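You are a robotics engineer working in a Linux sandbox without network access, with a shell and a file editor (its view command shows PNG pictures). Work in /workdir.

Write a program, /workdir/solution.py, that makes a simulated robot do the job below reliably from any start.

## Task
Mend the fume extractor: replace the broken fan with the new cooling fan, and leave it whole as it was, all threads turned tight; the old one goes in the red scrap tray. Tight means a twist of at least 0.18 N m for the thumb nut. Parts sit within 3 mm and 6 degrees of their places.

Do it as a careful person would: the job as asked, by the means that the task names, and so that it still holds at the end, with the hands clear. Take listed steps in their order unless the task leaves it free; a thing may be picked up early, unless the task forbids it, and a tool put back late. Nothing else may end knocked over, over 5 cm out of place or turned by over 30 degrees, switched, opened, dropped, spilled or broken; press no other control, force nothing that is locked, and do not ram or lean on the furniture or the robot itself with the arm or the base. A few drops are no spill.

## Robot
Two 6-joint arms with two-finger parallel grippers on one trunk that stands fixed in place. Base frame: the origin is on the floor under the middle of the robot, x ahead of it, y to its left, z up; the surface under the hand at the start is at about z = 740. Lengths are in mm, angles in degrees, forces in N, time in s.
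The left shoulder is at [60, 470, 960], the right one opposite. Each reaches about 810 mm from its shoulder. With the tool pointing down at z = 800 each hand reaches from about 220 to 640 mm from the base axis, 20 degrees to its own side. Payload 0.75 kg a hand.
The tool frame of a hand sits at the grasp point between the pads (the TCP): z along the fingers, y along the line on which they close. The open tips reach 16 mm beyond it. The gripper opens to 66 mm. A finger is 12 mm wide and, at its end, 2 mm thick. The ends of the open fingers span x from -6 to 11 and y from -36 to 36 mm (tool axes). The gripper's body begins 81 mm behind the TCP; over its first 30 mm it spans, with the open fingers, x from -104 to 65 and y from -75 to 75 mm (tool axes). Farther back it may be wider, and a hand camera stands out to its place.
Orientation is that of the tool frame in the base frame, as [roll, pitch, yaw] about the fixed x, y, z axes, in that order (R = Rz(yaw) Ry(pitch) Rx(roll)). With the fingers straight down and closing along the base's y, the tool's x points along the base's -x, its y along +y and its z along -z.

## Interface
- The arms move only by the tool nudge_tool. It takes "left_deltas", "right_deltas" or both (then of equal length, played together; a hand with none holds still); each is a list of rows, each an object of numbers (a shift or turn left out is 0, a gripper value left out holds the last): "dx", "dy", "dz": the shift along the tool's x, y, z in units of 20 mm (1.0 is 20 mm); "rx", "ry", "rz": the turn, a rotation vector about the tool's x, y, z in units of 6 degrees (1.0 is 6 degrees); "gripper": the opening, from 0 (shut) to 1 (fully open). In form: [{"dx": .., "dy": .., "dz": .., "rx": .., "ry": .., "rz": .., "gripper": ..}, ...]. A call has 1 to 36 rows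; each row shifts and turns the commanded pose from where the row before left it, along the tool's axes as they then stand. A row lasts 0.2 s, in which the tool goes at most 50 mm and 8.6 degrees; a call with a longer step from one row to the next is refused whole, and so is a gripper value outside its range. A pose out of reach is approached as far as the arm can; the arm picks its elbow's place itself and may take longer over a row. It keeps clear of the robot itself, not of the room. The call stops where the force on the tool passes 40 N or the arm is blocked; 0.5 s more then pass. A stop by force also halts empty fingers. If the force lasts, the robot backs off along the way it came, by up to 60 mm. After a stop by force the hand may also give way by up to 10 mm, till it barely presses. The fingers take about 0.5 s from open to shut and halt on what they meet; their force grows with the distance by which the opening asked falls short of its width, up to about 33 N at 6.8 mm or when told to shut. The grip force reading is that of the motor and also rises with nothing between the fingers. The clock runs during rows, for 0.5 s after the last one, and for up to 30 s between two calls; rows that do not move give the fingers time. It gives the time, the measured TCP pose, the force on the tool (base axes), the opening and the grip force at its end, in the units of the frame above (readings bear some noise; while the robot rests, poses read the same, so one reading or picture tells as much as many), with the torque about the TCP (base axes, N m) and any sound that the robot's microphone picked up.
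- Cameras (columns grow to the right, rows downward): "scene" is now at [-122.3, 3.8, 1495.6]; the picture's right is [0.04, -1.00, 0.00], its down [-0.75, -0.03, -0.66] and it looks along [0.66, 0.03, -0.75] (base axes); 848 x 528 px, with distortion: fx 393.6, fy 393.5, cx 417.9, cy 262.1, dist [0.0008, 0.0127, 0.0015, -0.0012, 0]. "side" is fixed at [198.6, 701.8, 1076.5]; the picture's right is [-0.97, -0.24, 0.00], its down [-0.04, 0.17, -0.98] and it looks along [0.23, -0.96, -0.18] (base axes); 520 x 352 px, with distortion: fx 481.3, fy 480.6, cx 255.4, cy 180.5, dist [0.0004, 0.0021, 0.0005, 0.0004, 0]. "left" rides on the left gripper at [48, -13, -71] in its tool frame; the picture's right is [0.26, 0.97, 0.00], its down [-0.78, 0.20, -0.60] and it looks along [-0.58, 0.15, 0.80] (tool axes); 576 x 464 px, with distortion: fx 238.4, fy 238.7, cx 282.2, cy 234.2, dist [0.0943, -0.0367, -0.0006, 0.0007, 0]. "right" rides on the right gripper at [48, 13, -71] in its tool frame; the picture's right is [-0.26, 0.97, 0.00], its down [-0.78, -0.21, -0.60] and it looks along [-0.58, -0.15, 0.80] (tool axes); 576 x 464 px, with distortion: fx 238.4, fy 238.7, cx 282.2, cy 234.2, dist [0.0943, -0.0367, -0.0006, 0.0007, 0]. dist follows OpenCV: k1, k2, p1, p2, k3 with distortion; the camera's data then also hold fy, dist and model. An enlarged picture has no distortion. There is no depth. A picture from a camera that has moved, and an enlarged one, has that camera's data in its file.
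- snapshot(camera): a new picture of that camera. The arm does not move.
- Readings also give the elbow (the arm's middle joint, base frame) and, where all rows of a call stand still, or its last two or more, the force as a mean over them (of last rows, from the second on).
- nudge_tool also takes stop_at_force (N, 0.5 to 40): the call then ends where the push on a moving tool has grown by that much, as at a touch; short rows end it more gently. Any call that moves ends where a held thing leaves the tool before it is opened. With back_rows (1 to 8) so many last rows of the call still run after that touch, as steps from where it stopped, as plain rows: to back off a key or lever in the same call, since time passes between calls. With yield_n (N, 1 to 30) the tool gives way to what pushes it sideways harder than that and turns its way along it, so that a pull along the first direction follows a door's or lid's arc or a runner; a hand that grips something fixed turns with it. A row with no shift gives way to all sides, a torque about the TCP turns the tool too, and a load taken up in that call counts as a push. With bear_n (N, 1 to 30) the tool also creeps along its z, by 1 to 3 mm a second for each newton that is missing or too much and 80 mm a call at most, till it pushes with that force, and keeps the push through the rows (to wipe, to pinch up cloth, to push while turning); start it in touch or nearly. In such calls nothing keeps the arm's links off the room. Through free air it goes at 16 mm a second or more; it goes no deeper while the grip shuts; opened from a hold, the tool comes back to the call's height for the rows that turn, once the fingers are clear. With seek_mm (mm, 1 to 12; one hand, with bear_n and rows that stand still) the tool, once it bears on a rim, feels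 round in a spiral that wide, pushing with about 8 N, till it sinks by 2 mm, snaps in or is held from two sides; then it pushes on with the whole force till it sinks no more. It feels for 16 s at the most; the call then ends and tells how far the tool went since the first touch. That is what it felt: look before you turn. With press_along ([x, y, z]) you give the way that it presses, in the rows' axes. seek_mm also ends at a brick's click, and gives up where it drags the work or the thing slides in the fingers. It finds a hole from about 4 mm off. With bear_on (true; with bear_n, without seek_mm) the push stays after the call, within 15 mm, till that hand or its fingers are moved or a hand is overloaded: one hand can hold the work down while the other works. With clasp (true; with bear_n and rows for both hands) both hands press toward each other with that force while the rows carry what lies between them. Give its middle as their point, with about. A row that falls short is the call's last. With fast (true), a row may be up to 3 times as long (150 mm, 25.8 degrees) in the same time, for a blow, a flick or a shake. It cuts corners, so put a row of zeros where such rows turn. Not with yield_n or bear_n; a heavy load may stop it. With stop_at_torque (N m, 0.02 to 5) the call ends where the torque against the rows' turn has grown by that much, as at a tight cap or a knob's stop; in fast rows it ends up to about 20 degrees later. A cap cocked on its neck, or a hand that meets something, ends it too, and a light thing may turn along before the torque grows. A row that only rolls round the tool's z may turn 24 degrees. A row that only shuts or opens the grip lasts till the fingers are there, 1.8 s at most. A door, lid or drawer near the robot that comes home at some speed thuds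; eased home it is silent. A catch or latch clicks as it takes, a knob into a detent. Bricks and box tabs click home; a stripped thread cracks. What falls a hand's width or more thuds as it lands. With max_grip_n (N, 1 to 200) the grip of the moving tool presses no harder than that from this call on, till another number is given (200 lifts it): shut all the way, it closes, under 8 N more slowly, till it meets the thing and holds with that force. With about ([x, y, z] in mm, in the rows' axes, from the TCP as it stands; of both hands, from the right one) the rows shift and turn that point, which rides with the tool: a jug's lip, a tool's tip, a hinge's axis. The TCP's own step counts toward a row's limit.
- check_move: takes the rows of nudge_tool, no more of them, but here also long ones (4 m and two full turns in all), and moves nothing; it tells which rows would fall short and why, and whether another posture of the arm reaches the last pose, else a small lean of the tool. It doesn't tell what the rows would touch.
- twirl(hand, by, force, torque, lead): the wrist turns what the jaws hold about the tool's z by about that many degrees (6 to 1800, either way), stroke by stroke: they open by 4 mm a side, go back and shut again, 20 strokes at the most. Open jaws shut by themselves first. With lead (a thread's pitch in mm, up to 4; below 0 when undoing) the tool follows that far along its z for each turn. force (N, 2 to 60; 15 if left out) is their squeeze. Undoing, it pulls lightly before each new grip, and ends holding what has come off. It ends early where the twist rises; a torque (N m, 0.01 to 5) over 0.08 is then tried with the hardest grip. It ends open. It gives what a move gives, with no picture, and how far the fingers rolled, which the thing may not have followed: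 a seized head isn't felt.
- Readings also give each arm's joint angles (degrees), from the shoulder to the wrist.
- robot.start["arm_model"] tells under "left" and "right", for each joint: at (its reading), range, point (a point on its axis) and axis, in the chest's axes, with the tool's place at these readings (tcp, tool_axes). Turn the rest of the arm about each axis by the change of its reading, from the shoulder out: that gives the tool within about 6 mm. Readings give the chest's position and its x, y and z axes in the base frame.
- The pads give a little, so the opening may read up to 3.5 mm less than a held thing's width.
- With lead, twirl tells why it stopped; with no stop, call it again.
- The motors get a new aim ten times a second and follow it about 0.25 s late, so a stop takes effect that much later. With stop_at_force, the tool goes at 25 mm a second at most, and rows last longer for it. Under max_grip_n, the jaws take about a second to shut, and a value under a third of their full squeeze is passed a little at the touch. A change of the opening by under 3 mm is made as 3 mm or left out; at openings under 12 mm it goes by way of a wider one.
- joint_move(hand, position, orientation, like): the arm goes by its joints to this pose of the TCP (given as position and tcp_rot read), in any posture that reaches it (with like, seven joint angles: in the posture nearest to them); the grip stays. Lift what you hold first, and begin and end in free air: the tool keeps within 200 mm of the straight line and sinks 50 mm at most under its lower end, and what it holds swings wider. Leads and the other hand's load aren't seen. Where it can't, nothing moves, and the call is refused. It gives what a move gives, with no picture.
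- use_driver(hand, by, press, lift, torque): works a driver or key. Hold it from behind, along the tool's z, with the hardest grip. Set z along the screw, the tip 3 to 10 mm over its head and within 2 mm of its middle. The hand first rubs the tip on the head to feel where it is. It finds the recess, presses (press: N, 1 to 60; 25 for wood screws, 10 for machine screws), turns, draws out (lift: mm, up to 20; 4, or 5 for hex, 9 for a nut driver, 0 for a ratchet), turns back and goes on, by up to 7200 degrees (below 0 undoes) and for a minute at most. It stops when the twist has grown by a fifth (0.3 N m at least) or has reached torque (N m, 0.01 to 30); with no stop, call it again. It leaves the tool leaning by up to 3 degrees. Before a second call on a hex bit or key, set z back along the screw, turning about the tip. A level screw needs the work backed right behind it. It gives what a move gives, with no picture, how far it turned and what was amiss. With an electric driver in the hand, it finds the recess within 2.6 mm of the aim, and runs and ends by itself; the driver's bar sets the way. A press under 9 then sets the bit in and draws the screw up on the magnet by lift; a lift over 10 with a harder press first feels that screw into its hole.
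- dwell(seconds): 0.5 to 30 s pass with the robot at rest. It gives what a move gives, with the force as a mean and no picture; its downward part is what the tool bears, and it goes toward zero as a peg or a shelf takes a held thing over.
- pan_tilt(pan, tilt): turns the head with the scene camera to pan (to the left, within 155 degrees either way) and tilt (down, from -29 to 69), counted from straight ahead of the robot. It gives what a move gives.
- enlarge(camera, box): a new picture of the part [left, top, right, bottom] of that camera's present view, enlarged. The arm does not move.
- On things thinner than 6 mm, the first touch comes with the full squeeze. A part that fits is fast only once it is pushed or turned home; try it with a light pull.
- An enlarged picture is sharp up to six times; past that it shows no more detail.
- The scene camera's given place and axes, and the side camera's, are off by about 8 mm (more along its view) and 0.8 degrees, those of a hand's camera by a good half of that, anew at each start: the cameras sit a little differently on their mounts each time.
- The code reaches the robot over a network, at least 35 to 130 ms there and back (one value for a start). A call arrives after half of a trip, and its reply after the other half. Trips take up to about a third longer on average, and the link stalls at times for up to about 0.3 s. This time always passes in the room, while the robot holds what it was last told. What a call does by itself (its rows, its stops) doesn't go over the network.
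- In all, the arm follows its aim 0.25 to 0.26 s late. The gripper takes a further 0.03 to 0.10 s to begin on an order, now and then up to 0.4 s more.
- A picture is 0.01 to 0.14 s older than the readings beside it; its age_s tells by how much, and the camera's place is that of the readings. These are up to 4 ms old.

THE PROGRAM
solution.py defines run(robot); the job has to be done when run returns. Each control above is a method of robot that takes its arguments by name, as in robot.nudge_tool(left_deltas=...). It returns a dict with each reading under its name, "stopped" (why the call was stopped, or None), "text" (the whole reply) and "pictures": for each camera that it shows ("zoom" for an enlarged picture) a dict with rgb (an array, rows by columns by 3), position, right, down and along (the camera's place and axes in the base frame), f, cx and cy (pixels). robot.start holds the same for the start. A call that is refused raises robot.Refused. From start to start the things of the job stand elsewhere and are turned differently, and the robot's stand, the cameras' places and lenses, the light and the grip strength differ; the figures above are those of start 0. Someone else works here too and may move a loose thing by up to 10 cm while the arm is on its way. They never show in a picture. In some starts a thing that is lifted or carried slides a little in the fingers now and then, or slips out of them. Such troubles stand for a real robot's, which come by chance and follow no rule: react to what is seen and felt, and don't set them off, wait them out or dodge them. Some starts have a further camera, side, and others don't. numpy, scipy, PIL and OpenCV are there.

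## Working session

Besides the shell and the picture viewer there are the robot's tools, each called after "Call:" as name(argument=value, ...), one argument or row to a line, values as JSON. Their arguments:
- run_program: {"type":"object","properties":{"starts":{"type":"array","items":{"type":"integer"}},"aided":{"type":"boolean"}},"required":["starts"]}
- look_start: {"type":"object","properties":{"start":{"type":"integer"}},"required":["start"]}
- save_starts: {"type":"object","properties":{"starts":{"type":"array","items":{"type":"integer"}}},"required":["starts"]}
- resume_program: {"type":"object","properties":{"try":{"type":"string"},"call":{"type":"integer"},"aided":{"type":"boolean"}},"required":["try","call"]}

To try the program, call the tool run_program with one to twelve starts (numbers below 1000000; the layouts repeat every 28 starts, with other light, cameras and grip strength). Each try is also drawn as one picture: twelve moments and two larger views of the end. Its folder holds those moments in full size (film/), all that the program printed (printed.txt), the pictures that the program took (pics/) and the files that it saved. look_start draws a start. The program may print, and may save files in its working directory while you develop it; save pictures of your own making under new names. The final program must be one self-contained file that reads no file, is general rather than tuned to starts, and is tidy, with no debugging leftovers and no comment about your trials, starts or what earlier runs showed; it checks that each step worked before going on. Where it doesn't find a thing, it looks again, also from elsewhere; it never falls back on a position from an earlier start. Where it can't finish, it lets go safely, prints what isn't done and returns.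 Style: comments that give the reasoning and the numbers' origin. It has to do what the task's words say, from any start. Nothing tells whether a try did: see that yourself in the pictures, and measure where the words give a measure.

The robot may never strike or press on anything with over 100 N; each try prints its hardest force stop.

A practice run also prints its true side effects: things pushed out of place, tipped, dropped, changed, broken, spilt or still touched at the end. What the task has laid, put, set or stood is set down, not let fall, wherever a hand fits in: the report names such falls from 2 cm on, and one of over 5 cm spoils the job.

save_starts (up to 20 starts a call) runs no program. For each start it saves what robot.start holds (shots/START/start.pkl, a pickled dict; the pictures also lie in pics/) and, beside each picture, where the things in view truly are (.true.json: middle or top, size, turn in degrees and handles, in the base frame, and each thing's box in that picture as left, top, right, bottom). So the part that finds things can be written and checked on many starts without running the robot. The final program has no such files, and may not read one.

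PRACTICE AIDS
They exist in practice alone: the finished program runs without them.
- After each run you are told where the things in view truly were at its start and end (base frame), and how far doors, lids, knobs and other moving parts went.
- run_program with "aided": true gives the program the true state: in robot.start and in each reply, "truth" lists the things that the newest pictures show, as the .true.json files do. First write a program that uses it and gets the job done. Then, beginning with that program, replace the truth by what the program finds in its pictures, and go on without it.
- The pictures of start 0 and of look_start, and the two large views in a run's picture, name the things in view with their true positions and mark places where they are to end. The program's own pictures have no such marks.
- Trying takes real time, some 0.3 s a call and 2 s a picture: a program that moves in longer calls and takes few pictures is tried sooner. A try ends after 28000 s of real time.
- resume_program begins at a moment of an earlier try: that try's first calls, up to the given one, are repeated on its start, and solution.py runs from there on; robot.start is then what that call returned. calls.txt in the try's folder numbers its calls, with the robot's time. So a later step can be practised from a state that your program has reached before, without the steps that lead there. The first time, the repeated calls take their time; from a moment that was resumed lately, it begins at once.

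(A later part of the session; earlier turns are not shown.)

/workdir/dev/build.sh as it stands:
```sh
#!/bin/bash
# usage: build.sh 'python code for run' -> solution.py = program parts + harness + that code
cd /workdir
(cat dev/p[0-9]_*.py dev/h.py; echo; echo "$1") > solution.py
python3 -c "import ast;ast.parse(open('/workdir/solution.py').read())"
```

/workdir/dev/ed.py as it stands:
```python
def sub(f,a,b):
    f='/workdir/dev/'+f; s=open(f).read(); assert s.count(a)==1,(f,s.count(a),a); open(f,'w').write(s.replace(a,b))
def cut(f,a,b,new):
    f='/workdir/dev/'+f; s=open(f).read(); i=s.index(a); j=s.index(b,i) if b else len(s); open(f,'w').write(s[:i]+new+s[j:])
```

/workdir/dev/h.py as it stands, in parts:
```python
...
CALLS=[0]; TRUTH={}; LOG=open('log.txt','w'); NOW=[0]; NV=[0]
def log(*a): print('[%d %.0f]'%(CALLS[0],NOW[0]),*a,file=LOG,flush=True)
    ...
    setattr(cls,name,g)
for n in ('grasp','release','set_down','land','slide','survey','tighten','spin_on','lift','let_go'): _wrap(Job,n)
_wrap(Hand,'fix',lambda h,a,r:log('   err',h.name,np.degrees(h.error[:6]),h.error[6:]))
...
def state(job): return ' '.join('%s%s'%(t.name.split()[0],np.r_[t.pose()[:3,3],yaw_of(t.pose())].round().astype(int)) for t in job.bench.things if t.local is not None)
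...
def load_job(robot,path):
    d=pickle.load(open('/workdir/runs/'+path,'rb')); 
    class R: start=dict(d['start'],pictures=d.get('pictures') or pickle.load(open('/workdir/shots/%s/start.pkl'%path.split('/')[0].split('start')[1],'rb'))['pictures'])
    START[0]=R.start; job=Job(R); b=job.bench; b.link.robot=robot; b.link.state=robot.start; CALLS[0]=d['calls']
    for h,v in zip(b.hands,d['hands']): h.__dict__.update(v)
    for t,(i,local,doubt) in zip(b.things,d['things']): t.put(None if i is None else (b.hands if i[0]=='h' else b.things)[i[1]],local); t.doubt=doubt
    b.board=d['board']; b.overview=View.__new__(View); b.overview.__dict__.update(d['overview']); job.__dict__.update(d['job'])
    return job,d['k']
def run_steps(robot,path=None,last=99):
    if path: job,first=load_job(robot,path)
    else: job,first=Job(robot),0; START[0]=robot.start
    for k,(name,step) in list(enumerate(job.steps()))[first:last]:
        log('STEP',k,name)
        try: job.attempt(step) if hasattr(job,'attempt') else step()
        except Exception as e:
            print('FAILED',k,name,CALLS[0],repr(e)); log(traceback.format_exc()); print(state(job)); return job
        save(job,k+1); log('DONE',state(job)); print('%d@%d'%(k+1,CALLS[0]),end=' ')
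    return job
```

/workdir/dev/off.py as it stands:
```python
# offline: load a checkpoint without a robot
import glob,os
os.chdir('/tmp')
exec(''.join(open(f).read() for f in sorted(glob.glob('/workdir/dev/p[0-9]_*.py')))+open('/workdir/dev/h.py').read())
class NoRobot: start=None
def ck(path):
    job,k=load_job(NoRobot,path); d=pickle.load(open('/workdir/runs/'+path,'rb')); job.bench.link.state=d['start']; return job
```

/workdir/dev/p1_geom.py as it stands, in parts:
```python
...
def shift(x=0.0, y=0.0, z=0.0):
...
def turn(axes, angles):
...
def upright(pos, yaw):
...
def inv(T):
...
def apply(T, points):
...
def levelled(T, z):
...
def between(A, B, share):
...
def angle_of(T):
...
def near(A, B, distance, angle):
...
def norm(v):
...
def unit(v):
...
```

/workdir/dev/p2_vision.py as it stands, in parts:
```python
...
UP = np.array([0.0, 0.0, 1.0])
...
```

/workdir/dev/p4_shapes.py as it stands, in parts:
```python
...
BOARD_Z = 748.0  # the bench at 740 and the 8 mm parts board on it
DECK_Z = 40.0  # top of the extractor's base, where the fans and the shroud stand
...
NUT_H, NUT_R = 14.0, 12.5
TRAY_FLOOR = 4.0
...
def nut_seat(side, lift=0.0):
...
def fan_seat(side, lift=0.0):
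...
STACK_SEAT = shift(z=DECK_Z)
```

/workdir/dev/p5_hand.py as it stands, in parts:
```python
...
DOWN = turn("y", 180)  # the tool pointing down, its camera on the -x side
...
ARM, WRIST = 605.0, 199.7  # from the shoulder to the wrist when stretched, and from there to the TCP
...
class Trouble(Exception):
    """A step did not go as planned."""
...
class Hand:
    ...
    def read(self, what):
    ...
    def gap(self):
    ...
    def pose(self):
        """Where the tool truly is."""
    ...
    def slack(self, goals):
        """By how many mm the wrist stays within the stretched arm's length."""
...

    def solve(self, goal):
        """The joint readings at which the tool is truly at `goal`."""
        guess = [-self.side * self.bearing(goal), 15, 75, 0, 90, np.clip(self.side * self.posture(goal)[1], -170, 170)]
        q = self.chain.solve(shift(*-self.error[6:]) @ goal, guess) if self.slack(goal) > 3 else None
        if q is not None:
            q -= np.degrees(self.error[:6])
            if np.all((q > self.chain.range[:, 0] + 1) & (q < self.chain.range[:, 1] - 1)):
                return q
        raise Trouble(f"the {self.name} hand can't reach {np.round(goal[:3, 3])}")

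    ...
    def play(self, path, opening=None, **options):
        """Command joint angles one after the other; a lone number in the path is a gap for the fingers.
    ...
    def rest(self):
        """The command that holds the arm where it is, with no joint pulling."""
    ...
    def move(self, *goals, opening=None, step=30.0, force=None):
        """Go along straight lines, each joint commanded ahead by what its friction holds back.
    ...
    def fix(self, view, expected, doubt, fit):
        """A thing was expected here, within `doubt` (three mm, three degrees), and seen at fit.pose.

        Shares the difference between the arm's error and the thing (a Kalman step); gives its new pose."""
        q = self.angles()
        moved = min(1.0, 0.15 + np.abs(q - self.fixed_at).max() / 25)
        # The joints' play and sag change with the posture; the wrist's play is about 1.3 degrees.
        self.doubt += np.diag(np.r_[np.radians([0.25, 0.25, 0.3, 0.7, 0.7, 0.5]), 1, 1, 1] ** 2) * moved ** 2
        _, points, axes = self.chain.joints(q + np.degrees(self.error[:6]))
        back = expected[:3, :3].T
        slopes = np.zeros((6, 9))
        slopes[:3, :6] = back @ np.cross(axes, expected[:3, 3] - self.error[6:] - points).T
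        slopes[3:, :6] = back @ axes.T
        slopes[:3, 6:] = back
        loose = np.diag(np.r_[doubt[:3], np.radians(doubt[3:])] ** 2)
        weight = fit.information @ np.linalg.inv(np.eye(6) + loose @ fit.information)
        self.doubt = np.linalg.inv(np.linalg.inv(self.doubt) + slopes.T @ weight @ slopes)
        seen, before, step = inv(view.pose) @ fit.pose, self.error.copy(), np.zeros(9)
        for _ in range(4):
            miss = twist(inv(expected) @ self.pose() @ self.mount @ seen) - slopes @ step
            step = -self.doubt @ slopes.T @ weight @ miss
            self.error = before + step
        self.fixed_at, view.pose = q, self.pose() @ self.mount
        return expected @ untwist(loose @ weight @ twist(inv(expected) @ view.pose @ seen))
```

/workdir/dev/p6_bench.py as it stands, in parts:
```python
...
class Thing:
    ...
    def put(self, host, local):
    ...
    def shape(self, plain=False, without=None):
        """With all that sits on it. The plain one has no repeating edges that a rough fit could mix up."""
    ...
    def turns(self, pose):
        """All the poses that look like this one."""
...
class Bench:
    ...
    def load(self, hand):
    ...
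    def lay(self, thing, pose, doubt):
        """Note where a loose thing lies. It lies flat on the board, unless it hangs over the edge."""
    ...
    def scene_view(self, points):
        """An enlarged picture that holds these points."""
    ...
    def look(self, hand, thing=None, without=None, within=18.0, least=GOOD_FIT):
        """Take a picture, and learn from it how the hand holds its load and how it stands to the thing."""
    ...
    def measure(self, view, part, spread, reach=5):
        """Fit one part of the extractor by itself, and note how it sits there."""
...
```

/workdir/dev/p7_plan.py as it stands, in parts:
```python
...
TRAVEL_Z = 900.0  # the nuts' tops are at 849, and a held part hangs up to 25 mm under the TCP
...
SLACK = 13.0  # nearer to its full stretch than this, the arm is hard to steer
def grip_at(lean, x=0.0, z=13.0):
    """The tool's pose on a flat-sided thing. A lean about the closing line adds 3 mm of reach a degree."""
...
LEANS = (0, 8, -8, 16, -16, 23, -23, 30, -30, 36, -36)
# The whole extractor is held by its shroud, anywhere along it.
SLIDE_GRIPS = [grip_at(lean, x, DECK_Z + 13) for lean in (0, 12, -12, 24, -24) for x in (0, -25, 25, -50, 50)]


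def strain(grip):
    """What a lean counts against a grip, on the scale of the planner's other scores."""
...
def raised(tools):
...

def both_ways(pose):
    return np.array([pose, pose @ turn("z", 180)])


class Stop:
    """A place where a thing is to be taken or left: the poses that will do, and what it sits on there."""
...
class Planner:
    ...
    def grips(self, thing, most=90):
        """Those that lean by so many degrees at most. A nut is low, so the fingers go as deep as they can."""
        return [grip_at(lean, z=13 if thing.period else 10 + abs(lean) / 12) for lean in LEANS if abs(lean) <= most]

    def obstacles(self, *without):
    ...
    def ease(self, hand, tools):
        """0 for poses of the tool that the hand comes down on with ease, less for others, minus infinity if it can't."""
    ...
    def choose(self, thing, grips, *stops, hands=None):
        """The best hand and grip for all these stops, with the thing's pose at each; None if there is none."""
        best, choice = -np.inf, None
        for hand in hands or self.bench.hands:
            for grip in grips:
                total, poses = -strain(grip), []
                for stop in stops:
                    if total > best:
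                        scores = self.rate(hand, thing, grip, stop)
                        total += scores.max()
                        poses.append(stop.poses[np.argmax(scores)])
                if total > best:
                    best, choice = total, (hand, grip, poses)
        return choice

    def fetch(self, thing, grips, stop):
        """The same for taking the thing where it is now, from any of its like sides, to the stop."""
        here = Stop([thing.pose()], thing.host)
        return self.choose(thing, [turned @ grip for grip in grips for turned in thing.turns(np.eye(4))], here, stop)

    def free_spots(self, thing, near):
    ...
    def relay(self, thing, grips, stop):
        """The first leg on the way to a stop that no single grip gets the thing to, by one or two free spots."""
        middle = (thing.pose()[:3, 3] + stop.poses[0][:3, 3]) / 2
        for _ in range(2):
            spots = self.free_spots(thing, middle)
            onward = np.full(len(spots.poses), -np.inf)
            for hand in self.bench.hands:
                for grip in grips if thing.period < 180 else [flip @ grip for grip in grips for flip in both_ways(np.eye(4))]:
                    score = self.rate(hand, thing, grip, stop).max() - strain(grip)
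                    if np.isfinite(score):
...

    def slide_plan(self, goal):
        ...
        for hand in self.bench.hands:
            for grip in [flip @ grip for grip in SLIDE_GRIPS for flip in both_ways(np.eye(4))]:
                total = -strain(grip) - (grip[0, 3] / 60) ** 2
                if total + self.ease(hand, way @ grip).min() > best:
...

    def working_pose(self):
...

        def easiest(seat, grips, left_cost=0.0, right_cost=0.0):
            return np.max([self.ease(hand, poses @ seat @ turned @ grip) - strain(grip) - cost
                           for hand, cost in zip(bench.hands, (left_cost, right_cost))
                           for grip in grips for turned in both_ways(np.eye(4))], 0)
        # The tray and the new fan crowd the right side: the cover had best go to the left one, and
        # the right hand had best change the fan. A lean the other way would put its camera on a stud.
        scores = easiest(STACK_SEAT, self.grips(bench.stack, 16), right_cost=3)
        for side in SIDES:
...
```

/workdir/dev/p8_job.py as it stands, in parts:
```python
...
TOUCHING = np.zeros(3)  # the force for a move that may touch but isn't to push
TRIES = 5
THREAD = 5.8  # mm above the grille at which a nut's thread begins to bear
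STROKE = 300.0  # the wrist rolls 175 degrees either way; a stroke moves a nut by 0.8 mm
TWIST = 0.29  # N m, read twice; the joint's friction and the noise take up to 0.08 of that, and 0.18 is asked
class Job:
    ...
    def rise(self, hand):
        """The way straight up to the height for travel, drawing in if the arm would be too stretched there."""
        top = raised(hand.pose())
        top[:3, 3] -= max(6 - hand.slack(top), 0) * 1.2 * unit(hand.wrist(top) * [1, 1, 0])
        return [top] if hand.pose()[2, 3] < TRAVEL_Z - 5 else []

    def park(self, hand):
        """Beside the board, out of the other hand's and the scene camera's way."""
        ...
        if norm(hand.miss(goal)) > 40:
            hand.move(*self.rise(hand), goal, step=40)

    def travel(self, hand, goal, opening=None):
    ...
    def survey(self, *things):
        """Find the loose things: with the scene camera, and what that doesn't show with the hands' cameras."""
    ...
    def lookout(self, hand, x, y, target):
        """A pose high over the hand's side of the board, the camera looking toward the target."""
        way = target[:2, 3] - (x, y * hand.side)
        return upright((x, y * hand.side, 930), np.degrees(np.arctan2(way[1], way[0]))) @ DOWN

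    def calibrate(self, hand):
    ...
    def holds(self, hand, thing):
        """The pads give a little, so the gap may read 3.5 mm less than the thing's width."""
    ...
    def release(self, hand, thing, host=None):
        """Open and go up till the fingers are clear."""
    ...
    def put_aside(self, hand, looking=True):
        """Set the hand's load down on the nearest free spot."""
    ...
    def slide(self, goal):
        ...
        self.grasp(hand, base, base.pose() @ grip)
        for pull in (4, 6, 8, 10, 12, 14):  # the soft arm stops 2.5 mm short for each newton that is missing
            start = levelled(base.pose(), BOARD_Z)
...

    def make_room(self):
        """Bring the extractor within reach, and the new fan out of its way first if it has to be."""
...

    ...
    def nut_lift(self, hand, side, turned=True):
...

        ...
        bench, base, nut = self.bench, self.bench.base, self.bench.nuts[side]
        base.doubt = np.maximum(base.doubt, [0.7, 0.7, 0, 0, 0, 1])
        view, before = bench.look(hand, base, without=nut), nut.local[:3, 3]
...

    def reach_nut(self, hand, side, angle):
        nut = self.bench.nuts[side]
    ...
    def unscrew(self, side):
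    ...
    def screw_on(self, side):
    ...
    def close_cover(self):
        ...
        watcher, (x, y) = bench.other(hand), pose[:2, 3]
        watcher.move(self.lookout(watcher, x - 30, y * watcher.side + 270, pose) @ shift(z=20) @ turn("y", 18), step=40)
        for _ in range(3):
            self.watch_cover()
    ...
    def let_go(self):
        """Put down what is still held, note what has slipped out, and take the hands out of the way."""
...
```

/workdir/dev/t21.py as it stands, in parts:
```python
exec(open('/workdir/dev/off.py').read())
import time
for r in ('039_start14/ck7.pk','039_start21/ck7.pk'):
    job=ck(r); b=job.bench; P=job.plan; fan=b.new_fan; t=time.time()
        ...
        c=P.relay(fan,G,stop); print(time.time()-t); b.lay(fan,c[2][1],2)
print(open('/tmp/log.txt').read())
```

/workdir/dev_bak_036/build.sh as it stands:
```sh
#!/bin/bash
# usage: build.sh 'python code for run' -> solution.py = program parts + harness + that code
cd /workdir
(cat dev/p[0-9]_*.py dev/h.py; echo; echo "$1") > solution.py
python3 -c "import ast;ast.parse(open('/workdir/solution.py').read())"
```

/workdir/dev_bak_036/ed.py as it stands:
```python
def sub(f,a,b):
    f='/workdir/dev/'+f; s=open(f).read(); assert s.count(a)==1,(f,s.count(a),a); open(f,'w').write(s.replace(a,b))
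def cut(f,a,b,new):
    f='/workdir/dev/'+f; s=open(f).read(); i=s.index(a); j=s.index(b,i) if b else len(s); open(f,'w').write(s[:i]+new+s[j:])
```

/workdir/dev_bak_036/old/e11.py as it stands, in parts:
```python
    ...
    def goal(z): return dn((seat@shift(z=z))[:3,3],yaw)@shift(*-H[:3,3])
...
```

```bash
cd /workdir/dev; cp -r /workdir/dev /workdir/dev_bak_040; cat > e41.py <<'EOF'
from ed import *
# planner: grips from all like sides
sub('p7_plan.py','''        """Those that lean by so many degrees at most. A nut is low, so the fingers go as deep as they can."""
        return [grip_at(lean, z=13 if thing.period else 10 + abs(lean) / 12) for lean in LEANS if abs(lean) <= most]
''','''        """From all its like sides, those that lean by so many degrees at most. On a nut they go as deep as they can."""
        return [turned @ grip_at(lean, z=13 if thing.period else 10 + abs(lean) / 12)
                for lean in LEANS if abs(lean) <= most for turned in thing.turns(np.eye(4))]
''')
sub('p7_plan.py','''        """The same for taking the thing where it is now, from any of its like sides, to the stop."""
        here = Stop([thing.pose()], thing.host)
        return self.choose(thing, [turned @ grip for grip in grips for turned in thing.turns(np.eye(4))], here, stop)
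''','''        """The same for taking the thing from where it is now to the stop."""
        return self.choose(thing, grips, Stop([thing.pose()], thing.host), stop)
''')
sub('p7_plan.py','''                for grip in grips if thing.period < 180 else [flip @ grip for grip in grips for flip in both_ways(np.eye(4))]:
''','''                for grip in grips:
''')
sub('p7_plan.py','''SLIDE_GRIPS = [grip_at(lean, x, DECK_Z + 13) for lean in (0, 12, -12, 24, -24) for x in (0, -25, 25, -50, 50)]
''','''SLIDE_GRIPS = [turn("z", side) @ grip_at(lean, x, DECK_Z + 13)
               for lean in (0, 12, -12, 24, -24) for x in (0, -25, 25, -50, 50) for side in (0, 180)]
''')
sub('p7_plan.py','''            for grip in [flip @ grip for grip in SLIDE_GRIPS for flip in both_ways(np.eye(4))]:
''','''            for grip in SLIDE_GRIPS:
''')
sub('p7_plan.py','''def both_ways(pose):
    return np.array([pose, pose @ turn("z", 180)])


''','')
sub('p7_plan.py','''            return np.max([self.ease(hand, poses @ seat @ turned @ grip) - strain(grip) - cost
                           for hand, cost in zip(bench.hands, (left_cost, right_cost))
                           for grip in grips for turned in both_ways(np.eye(4))], 0)
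''','''            return np.max([self.ease(hand, poses @ seat @ turn("z", side) @ grip) - strain(grip) - cost
                           for hand, cost in zip(bench.hands, (left_cost, right_cost))
                           for grip in grips for side in (0, 180)], 0)
''')
sub('p7_plan.py','''easiest(STACK_SEAT, self.grips(bench.stack, 16), right_cost=3)''','''easiest(STACK_SEAT, [grip_at(lean) for lean in (0, 8, -8, 16, -16)], right_cost=3)''')
# reach
sub('p5_hand.py','''    def solve(self, goal):
''','''    def drawn_in(self, goal, slack):
        """The goal, moved level toward the shoulder as far as it takes to have that slack."""
        wrist = self.wrist(goal)
        beyond = norm(wrist[:2]) - np.sqrt((ARM - slack) ** 2 - wrist[2] ** 2)
        return shift(*-max(beyond, 0) * unit(wrist[:2])) @ goal

    def solve(self, goal):
''')
sub('p8_job.py','''        top = raised(hand.pose())
        top[:3, 3] -= max(6 - hand.slack(top), 0) * 1.2 * unit(hand.wrist(top) * [1, 1, 0])
        return [top] if hand.pose()[2, 3] < TRAVEL_Z - 5 else []
''','''        return [hand.drawn_in(raised(hand.pose()), 7)] if hand.pose()[2, 3] < TRAVEL_Z - 5 else []
''')
sub('p8_job.py','''        return upright((x, y * hand.side, 930), np.degrees(np.arctan2(way[1], way[0]))) @ DOWN
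''','''        return hand.drawn_in(upright((x, y * hand.side, 930), np.degrees(np.arctan2(way[1], way[0]))) @ DOWN, 2 * SLACK)
''')
sub('p8_job.py','''        watcher.move(self.lookout(watcher, x - 30, y * watcher.side + 270, pose) @ shift(z=20) @ turn("y", 18), step=40)
''','''        post = self.lookout(watcher, x - 30, y * watcher.side + 270, pose) @ shift(z=20) @ turn("y", 18)
        watcher.move(watcher.drawn_in(post, SLACK), step=40)
''')
# slide
cut('p8_job.py','''        for pull in (4, 6, 8, 10, 12, 14):''','''    def make_room''','''        pull = 3.0
        for _ in range(6):
            start = levelled(base.pose(), BOARD_Z)
            if near(start, goal, 8, 6):
                break
            way = goal[:3, 3] - start[:3, 3]
            count = int(max(norm(way) / 5, angle_of(inv(start) @ goal) / 2.5)) + 1
            hand.move(*(between(start, goal, k / count) @ inv(base.local) for k in range(1, count + 1)),
                      force=min(pull, norm(way) / 1.5) * unit(way) + 6 * UP)
            # The soft arm stops 2.5 mm short for each newton that is missing.
            pull = np.clip(pull + (goal - base.pose())[:3, 3] @ unit(way) / 2.5, 0, 14)
        self.release(hand, base)
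        bench.lay(base, base.pose(), 6)
        bench.look(hand, base, within=30)

''')
sub('p8_job.py','''        for _ in range(4):
            if near(self.bench.base.pose(), self.home, 20, 12):  # 50 mm and 30 degrees would be out of place
''','''        for _ in range(4):
            self.survey()
            if near(self.bench.base.pose(), self.home, 22, 12):  # 50 mm and 30 degrees would be out of place
''')
# nut lift
cut('p8_job.py','''        base.doubt = np.maximum(base.doubt, [0.7, 0.7, 0, 0, 0, 1])''','''    def reach_nut''','''        base.doubt = np.maximum(base.doubt, [1, 1, 0, 0, 0, 1.5])  # a stroke may have shifted it
        view, before, seat = bench.look(hand, base), nut.local[:3, 3], nut_seat(side)[:3, 3]
        bench.measure(view, nut, [1.5, 1.5, 3, 0.5, 0.5, 0])
        eye = (inv(base.pose()) @ view.pose)[:3, 3] - NUT_H * UP
        ray = (nut.local[:3, 3] - eye) / (nut.local[2, 3] - eye[2])  # per mm of height
        height = eye[2] + (before - eye)[:2] @ ray[:2] / (ray[:2] @ ray[:2]) if turned else before[2]
        lift = np.clip(height - seat[2], 0, THREAD)
        nut.local = shift(*(eye + ray * (seat[2] + lift - eye[2])))
        if norm((nut.local[:3, 3] - seat)[:2]) > 5:
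            nut.local = nut_seat(side, before[2] - seat[2])
            raise Trouble("the nut is not seen on its stud")
        return lift

''')
EOF
python3 e41.py; cat > t22.py <<'EOF'
exec(open('/workdir/dev/off.py').read())
import time
for r in ('040_start14','039_start14','040_start21','040_start49'):
    job=ck(r+'/ck6.pk'); b=job.bench; P=job.plan; t=time.time(); log(r)
    poses = [b.tray.pose() @ shift(z=TRAY_FLOOR) @ turn("z", a) for a in range(0, 360, 15)]
    for fan,stop,lean in ((b.old_fan,Stop(poses,b.tray),90),(b.new_fan,Stop(b.new_fan.turns(b.base.pose() @ fan_seat(job.fan_side)), b.base),23)):
        G=P.grips(fan,lean)
        for _ in range(4):
            c=P.fetch(fan,G,stop)
            if c: fan.put(stop.host,inv(stop.host.pose())@c[2][1]); break
            c=P.relay(fan,G,stop); b.lay(fan,c[2][1],2)
        log('time',time.time()-t)
print(open('/tmp/log.txt').read())
EOF
python3 t22.py | grep -v None
```

```text
[144 0] 040_start14
[144 0]    choose broken fan ('left', 'lean 36', [array([476.1, 149.3, 788. ,  40.8]), array([564.4,   3.9, 748. , 134.6])])
[144 0]    choose broken fan ('right', 'lean 30', [array([564.4,   3.9, 748. , 134.6]), array([ 690.1, -171.1,  752. ,  118.9])])
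[144 0] time 0.8514142036437988
[144 0]    choose new fan ('right', 'lean 23', [array([ 541.3, -110. ,  747.6,   54.7]), array([521.9,  -9.9, 748. , 134.6])])
[144 0]    choose new fan ('left', 'lean 30', [array([521.9,  -9.9, 748. , 134.6]), array([510. , 287.2, 748. ,  14.6])])
[144 0]    choose new fan ('left', 'lean -8', [array([510. , 287.2, 748. ,  14.6]), array([476.1, 149.3, 788. ,  40.8])])
[144 0] time 35.88442826271057
[155 0] 039_start14
[155 0]    choose broken fan ('left', 'lean 36', [array([478.2, 143. , 788. ,  33.7]), array([550.2, -10.1, 748. , 134.6])])
[155 0]    choose broken fan ('right', 'lean 30', [array([550.2, -10.1, 748. , 134.6]), array([ 690.2, -171.2,  752. ,  119. ])])
[155 0] time 0.7132258415222168
[155 0]    choose new fan ('right', 'lean 23', [array([ 541.3, -110.1,  747.7,   54.7]), array([521.9,  -9.9, 748. , 134.6])])
[155 0]    choose new fan ('left', 'lean 30', [array([521.9,  -9.9, 748. , 134.6]), array([510.1, 287.2, 748. ,  14.6])])
[155 0]    choose new fan ('left', 'lean -8', [array([510.1, 287.2, 748. ,  14.6]), array([478.2, 143. , 788. ,  33.7])])
[155 0] time 35.35435366630554
[143 0] 040_start21
[143 0]    choose broken fan ('left', 'lean 0', [array([426.3, 124.6, 788. , 167.8]), array([422.7,  41.3, 748. ,  74.4])])
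[143 0]    choose broken fan ('right', 'lean 23', [array([422.7,  41.3, 748. ,  74.4]), array([ 596.1, -143.4,  752. ,   36.7])])
[143 0] time 0.8964200019836426
[143 0]    choose new fan ('right', 'lean 23', [array([441.2, -48.7, 747.7,  63.7]), array([422.7,  41.3, 748. , 164.4])])
[143 0]    choose new fan ('left', 'lean 0', [array([422.7,  41.3, 748. , 164.4]), array([ 426.3,  124.6,  788. , -102.2])])
[143 0] time 14.361640930175781
[142 0] 040_start49
[142 0]    choose broken fan ('left', 'lean 0', [array([427.8, 123.1, 788. , 166.1]), array([429.3,  39.8, 748. ,  74.5])])
[142 0]    choose broken fan ('right', 'lean 23', [array([429.3,  39.8, 748. ,  74.5]), array([ 603.2, -144.7,  752. ,   37. ])])
[142 0] time 0.9799277782440186
[142 0]    choose new fan ('right', 'lean 23', [array([449.3, -51. , 746.9,  64.4]), array([429.3,  39.8, 748. , 164.5])])
[142 0]    choose new fan ('left', 'lean 0', [array([429.3,  39.8, 748. , 164.5]), array([ 427.8,  123.1,  788. , -103.9])])
[142 0] time 13.897705554962158
```

```bash
cd /workdir/dev; grep -n "drawn_in\|both_ways\|without=" p[0-9]_*.py | cut -c1-150; sed -n '/# -- the whole/,$p' p8_job.py; cat /workdir/runs/040_start30/printed.txt | head; ls /workdir/runs | tail -3
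```

```text
p5_hand.py:105:    def drawn_in(self, goal, slack):
p6_bench.py:39:    def shape(self, plain=False, without=None):
p6_bench.py:90:    def roots(self, without=()):
p6_bench.py:227:    def look(self, hand, thing=None, without=None, within=18.0, least=GOOD_FIT):
p6_bench.py:245:        rest = part.host.shape(without=part)
p8_job.py:26:        return [hand.drawn_in(raised(hand.pose()), 7)] if hand.pose()[2, 3] < TRAVEL_Z - 5 else []
p8_job.py:60:        return hand.drawn_in(upright((x, y * hand.side, 930), np.degrees(np.arctan2(way[1], way[0]))) @ DOWN, 2 * SLACK)
p8_job.py:436:        bench.measure(bench.look(hand, base, without=fan), fan, [3, 3, 4, 4, 4, 4])
p8_job.py:472:        watcher.move(watcher.drawn_in(post, SLACK), step=40)
    # -- the whole

    def let_go(self):
        """Put down what is still held, note what has slipped out, and take the hands out of the way."""
        bench = self.bench
        for hand in bench.hands:
            thing = bench.load(hand)
            if thing is bench.base:
                self.release(hand, thing)
            elif thing is not None and self.holds(hand, thing):
                self.put_aside(hand, looking=False)
            elif thing is not None:
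                bench.lay(thing, levelled(thing.pose(), BOARD_Z), 10)
            if hand.gap() < 36:
                hand.play([hand.rest(), 38])
        for hand in sorted(bench.hands, key=lambda hand: -hand.pose()[2, 3]):
            self.park(hand)

    def attempt(self, step):
        """Do a step; after trouble, let go, see where things are now and try it again."""
        for left in range(TRIES)[::-1]:
            try:
                return step()
            except Trouble as trouble:
                if not left:
                    raise
                print(f"Trying again, since {trouble}.")
            self.let_go()
            if self.home is not None:
                self.survey()

    def steps(self):
        return [("find the things", self.get_ready),
                ("bring the extractor within reach", self.make_room),
                ("take off the first nut", lambda: self.unscrew(-1)),
                ("take off the second nut", lambda: self.unscrew(1)),
                ("lift off the cover", self.open_cover),
                ("find the broken fan", self.find_broken),
                ("put the broken fan in the scrap tray", self.scrap_fan),
                ("fit the new fan", self.fit_fan),
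                ("put the cover back", self.close_cover),
                ("screw on the first nut", lambda: self.screw_on(1)),
                ("screw on the second nut", lambda: self.screw_on(-1)),
                ("slide the extractor back", self.slide_home),
                ("clear the hands", self.survey)]
1@18 2@29 3@74 4@118 5@136 6@139 7@157 8@189 9@233 10@366 11@494 12@506 13@509 040_start30
040_start42
040_start49
```

```bash
cd /workdir/dev; cat > e42.py <<'EOF'
from ed import *
sub('p8_job.py','''            self.survey()
            if near(self.bench.base.pose(), self.home, 22, 12):''','''            self.survey(self.bench.base)
            if near(self.bench.base.pose(), self.home, 22, 12):''')
sub('p8_job.py','''            hand.move(*self.rise(hand), goal, step=40)
''','''            hand.move(*self.rise(hand), goal, step=40 if self.bench.load(hand) is None else 20)
''')
cut('p8_job.py','''    def let_go(self):''',None,'''    def stand_back(self):
        """Leave what is gripped but not carried, note what has slipped out, and take the hands out of the way."""
        bench = self.bench
        for hand in bench.hands:
            thing = bench.load(hand)
            if thing is bench.base:
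                self.release(hand, thing)
            elif thing is not None and self.holds(hand, thing):
                self.lift(hand, max(TRAVEL_Z - hand.pose()[2, 3], 0))
            elif thing is not None:
                bench.lay(thing, levelled(thing.pose(), BOARD_Z), 10)
            if bench.load(hand) is None and hand.gap() < 36:
                hand.play([hand.rest(), 38])
        for hand in sorted(bench.hands, key=lambda hand: -hand.pose()[2, 3]):
            self.park(hand)

    def empty_hands(self):
        for hand in self.bench.hands:
            if self.bench.load(hand) is not None:
                self.put_aside(hand, looking=False)
                self.park(hand)

    def check_work(self):
        """With the hands clear, see that the parts are still where they were put."""
        bench = self.bench
        self.survey()
        for part in (bench.old_fan, bench.stack, *bench.nuts.values()):
            bench.measure(bench.scene_view(apply(part.host.pose(), part.host.shape().tops)), part, [3, 3, 3, 3, 3, 3])

    def attempt(self, step):
        """Do a step; after trouble, stand back, see where things are now and try it again."""
        for tried in range(TRIES):
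            try:
                if tried:
                    self.stand_back()
                if tried and self.home is not None:
                    self.survey()
                    self.empty_hands()
                return step()
            except FAILURES as trouble:
                print(f"Try {tried + 1} failed, since {trouble}.")
        raise Trouble(f"{TRIES} tries failed")

    def give_up(self):
        for step in (self.stand_back, self.empty_hands):
            try:
                step()
            except FAILURES as trouble:
                print(f"The hands may not be clear, since {trouble}.")

    def steps(self):
        return [("find the things", self.get_ready),
                ("bring the extractor within reach", self.make_room),
                ("take off the first nut", lambda: self.unscrew(-1)),
                ("take off the second nut", lambda: self.unscrew(1)),
                ("lift off the cover", self.open_cover),
                ("find the broken fan", self.find_broken),
                ("put the broken fan in the scrap tray", self.scrap_fan),
                ("fit the new fan", self.fit_fan),
                ("put the cover back", self.close_cover),
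                ("screw on the first nut", lambda: self.screw_on(1)),
                ("screw on the second nut", lambda: self.screw_on(-1)),
                ("slide the extractor back", self.slide_home),
                ("check the work", self.check_work)]


def run(robot):
    job = Job(robot)
    steps = job.steps()
    for done, (_, step) in enumerate(steps):
        try:
            job.attempt(step)
        except Trouble:
            job.give_up()
            print("Not done: " + "; ".join(name for name, _ in steps[done:]) + ".")
            return
    print("The extractor is mended and the broken fan lies in the scrap tray.")
''')
sub('p8_job.py','''TRIES = 5
''','''TRIES = 5
FAILURES = (Trouble, ValueError)  # a picture that shows too little can leave a fit without a solution
''')
sub('h.py',"'lift','let_go')","'lift','stand_back')")
sub('h.py',"""        try: job.attempt(step) if hasattr(job,'attempt') else step()
        except Exception as e:
            print('FAILED',k,name,CALLS[0],repr(e)); log(traceback.format_exc()); print(state(job)); return job""","""        def logged():
            try: return step()
            except Exception: log(traceback.format_exc()); print('(%d)'%CALLS[0],end=' '); raise
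        try: job.attempt(logged)
        except Exception as e:
            print('FAILED',k,name,CALLS[0],repr(e)); log(traceback.format_exc()); print(state(job)); job.give_up(); return job""")
sub('h.py',"print('%d@%d'%(k+1,CALLS[0]),end=' ')","log('CK %d@%d'%(k+1,CALLS[0]))")
sub('h.py',"""    return job
""" if False else """log('CK %d@%d'%(k+1,CALLS[0]))
    return job""","""log('CK %d@%d'%(k+1,CALLS[0]))
    print('all done',CALLS[0]); return job""")
EOF
python3 e42.py; ./build.sh 'def run(robot): run_steps(robot)'
```

```text
(no output)
```

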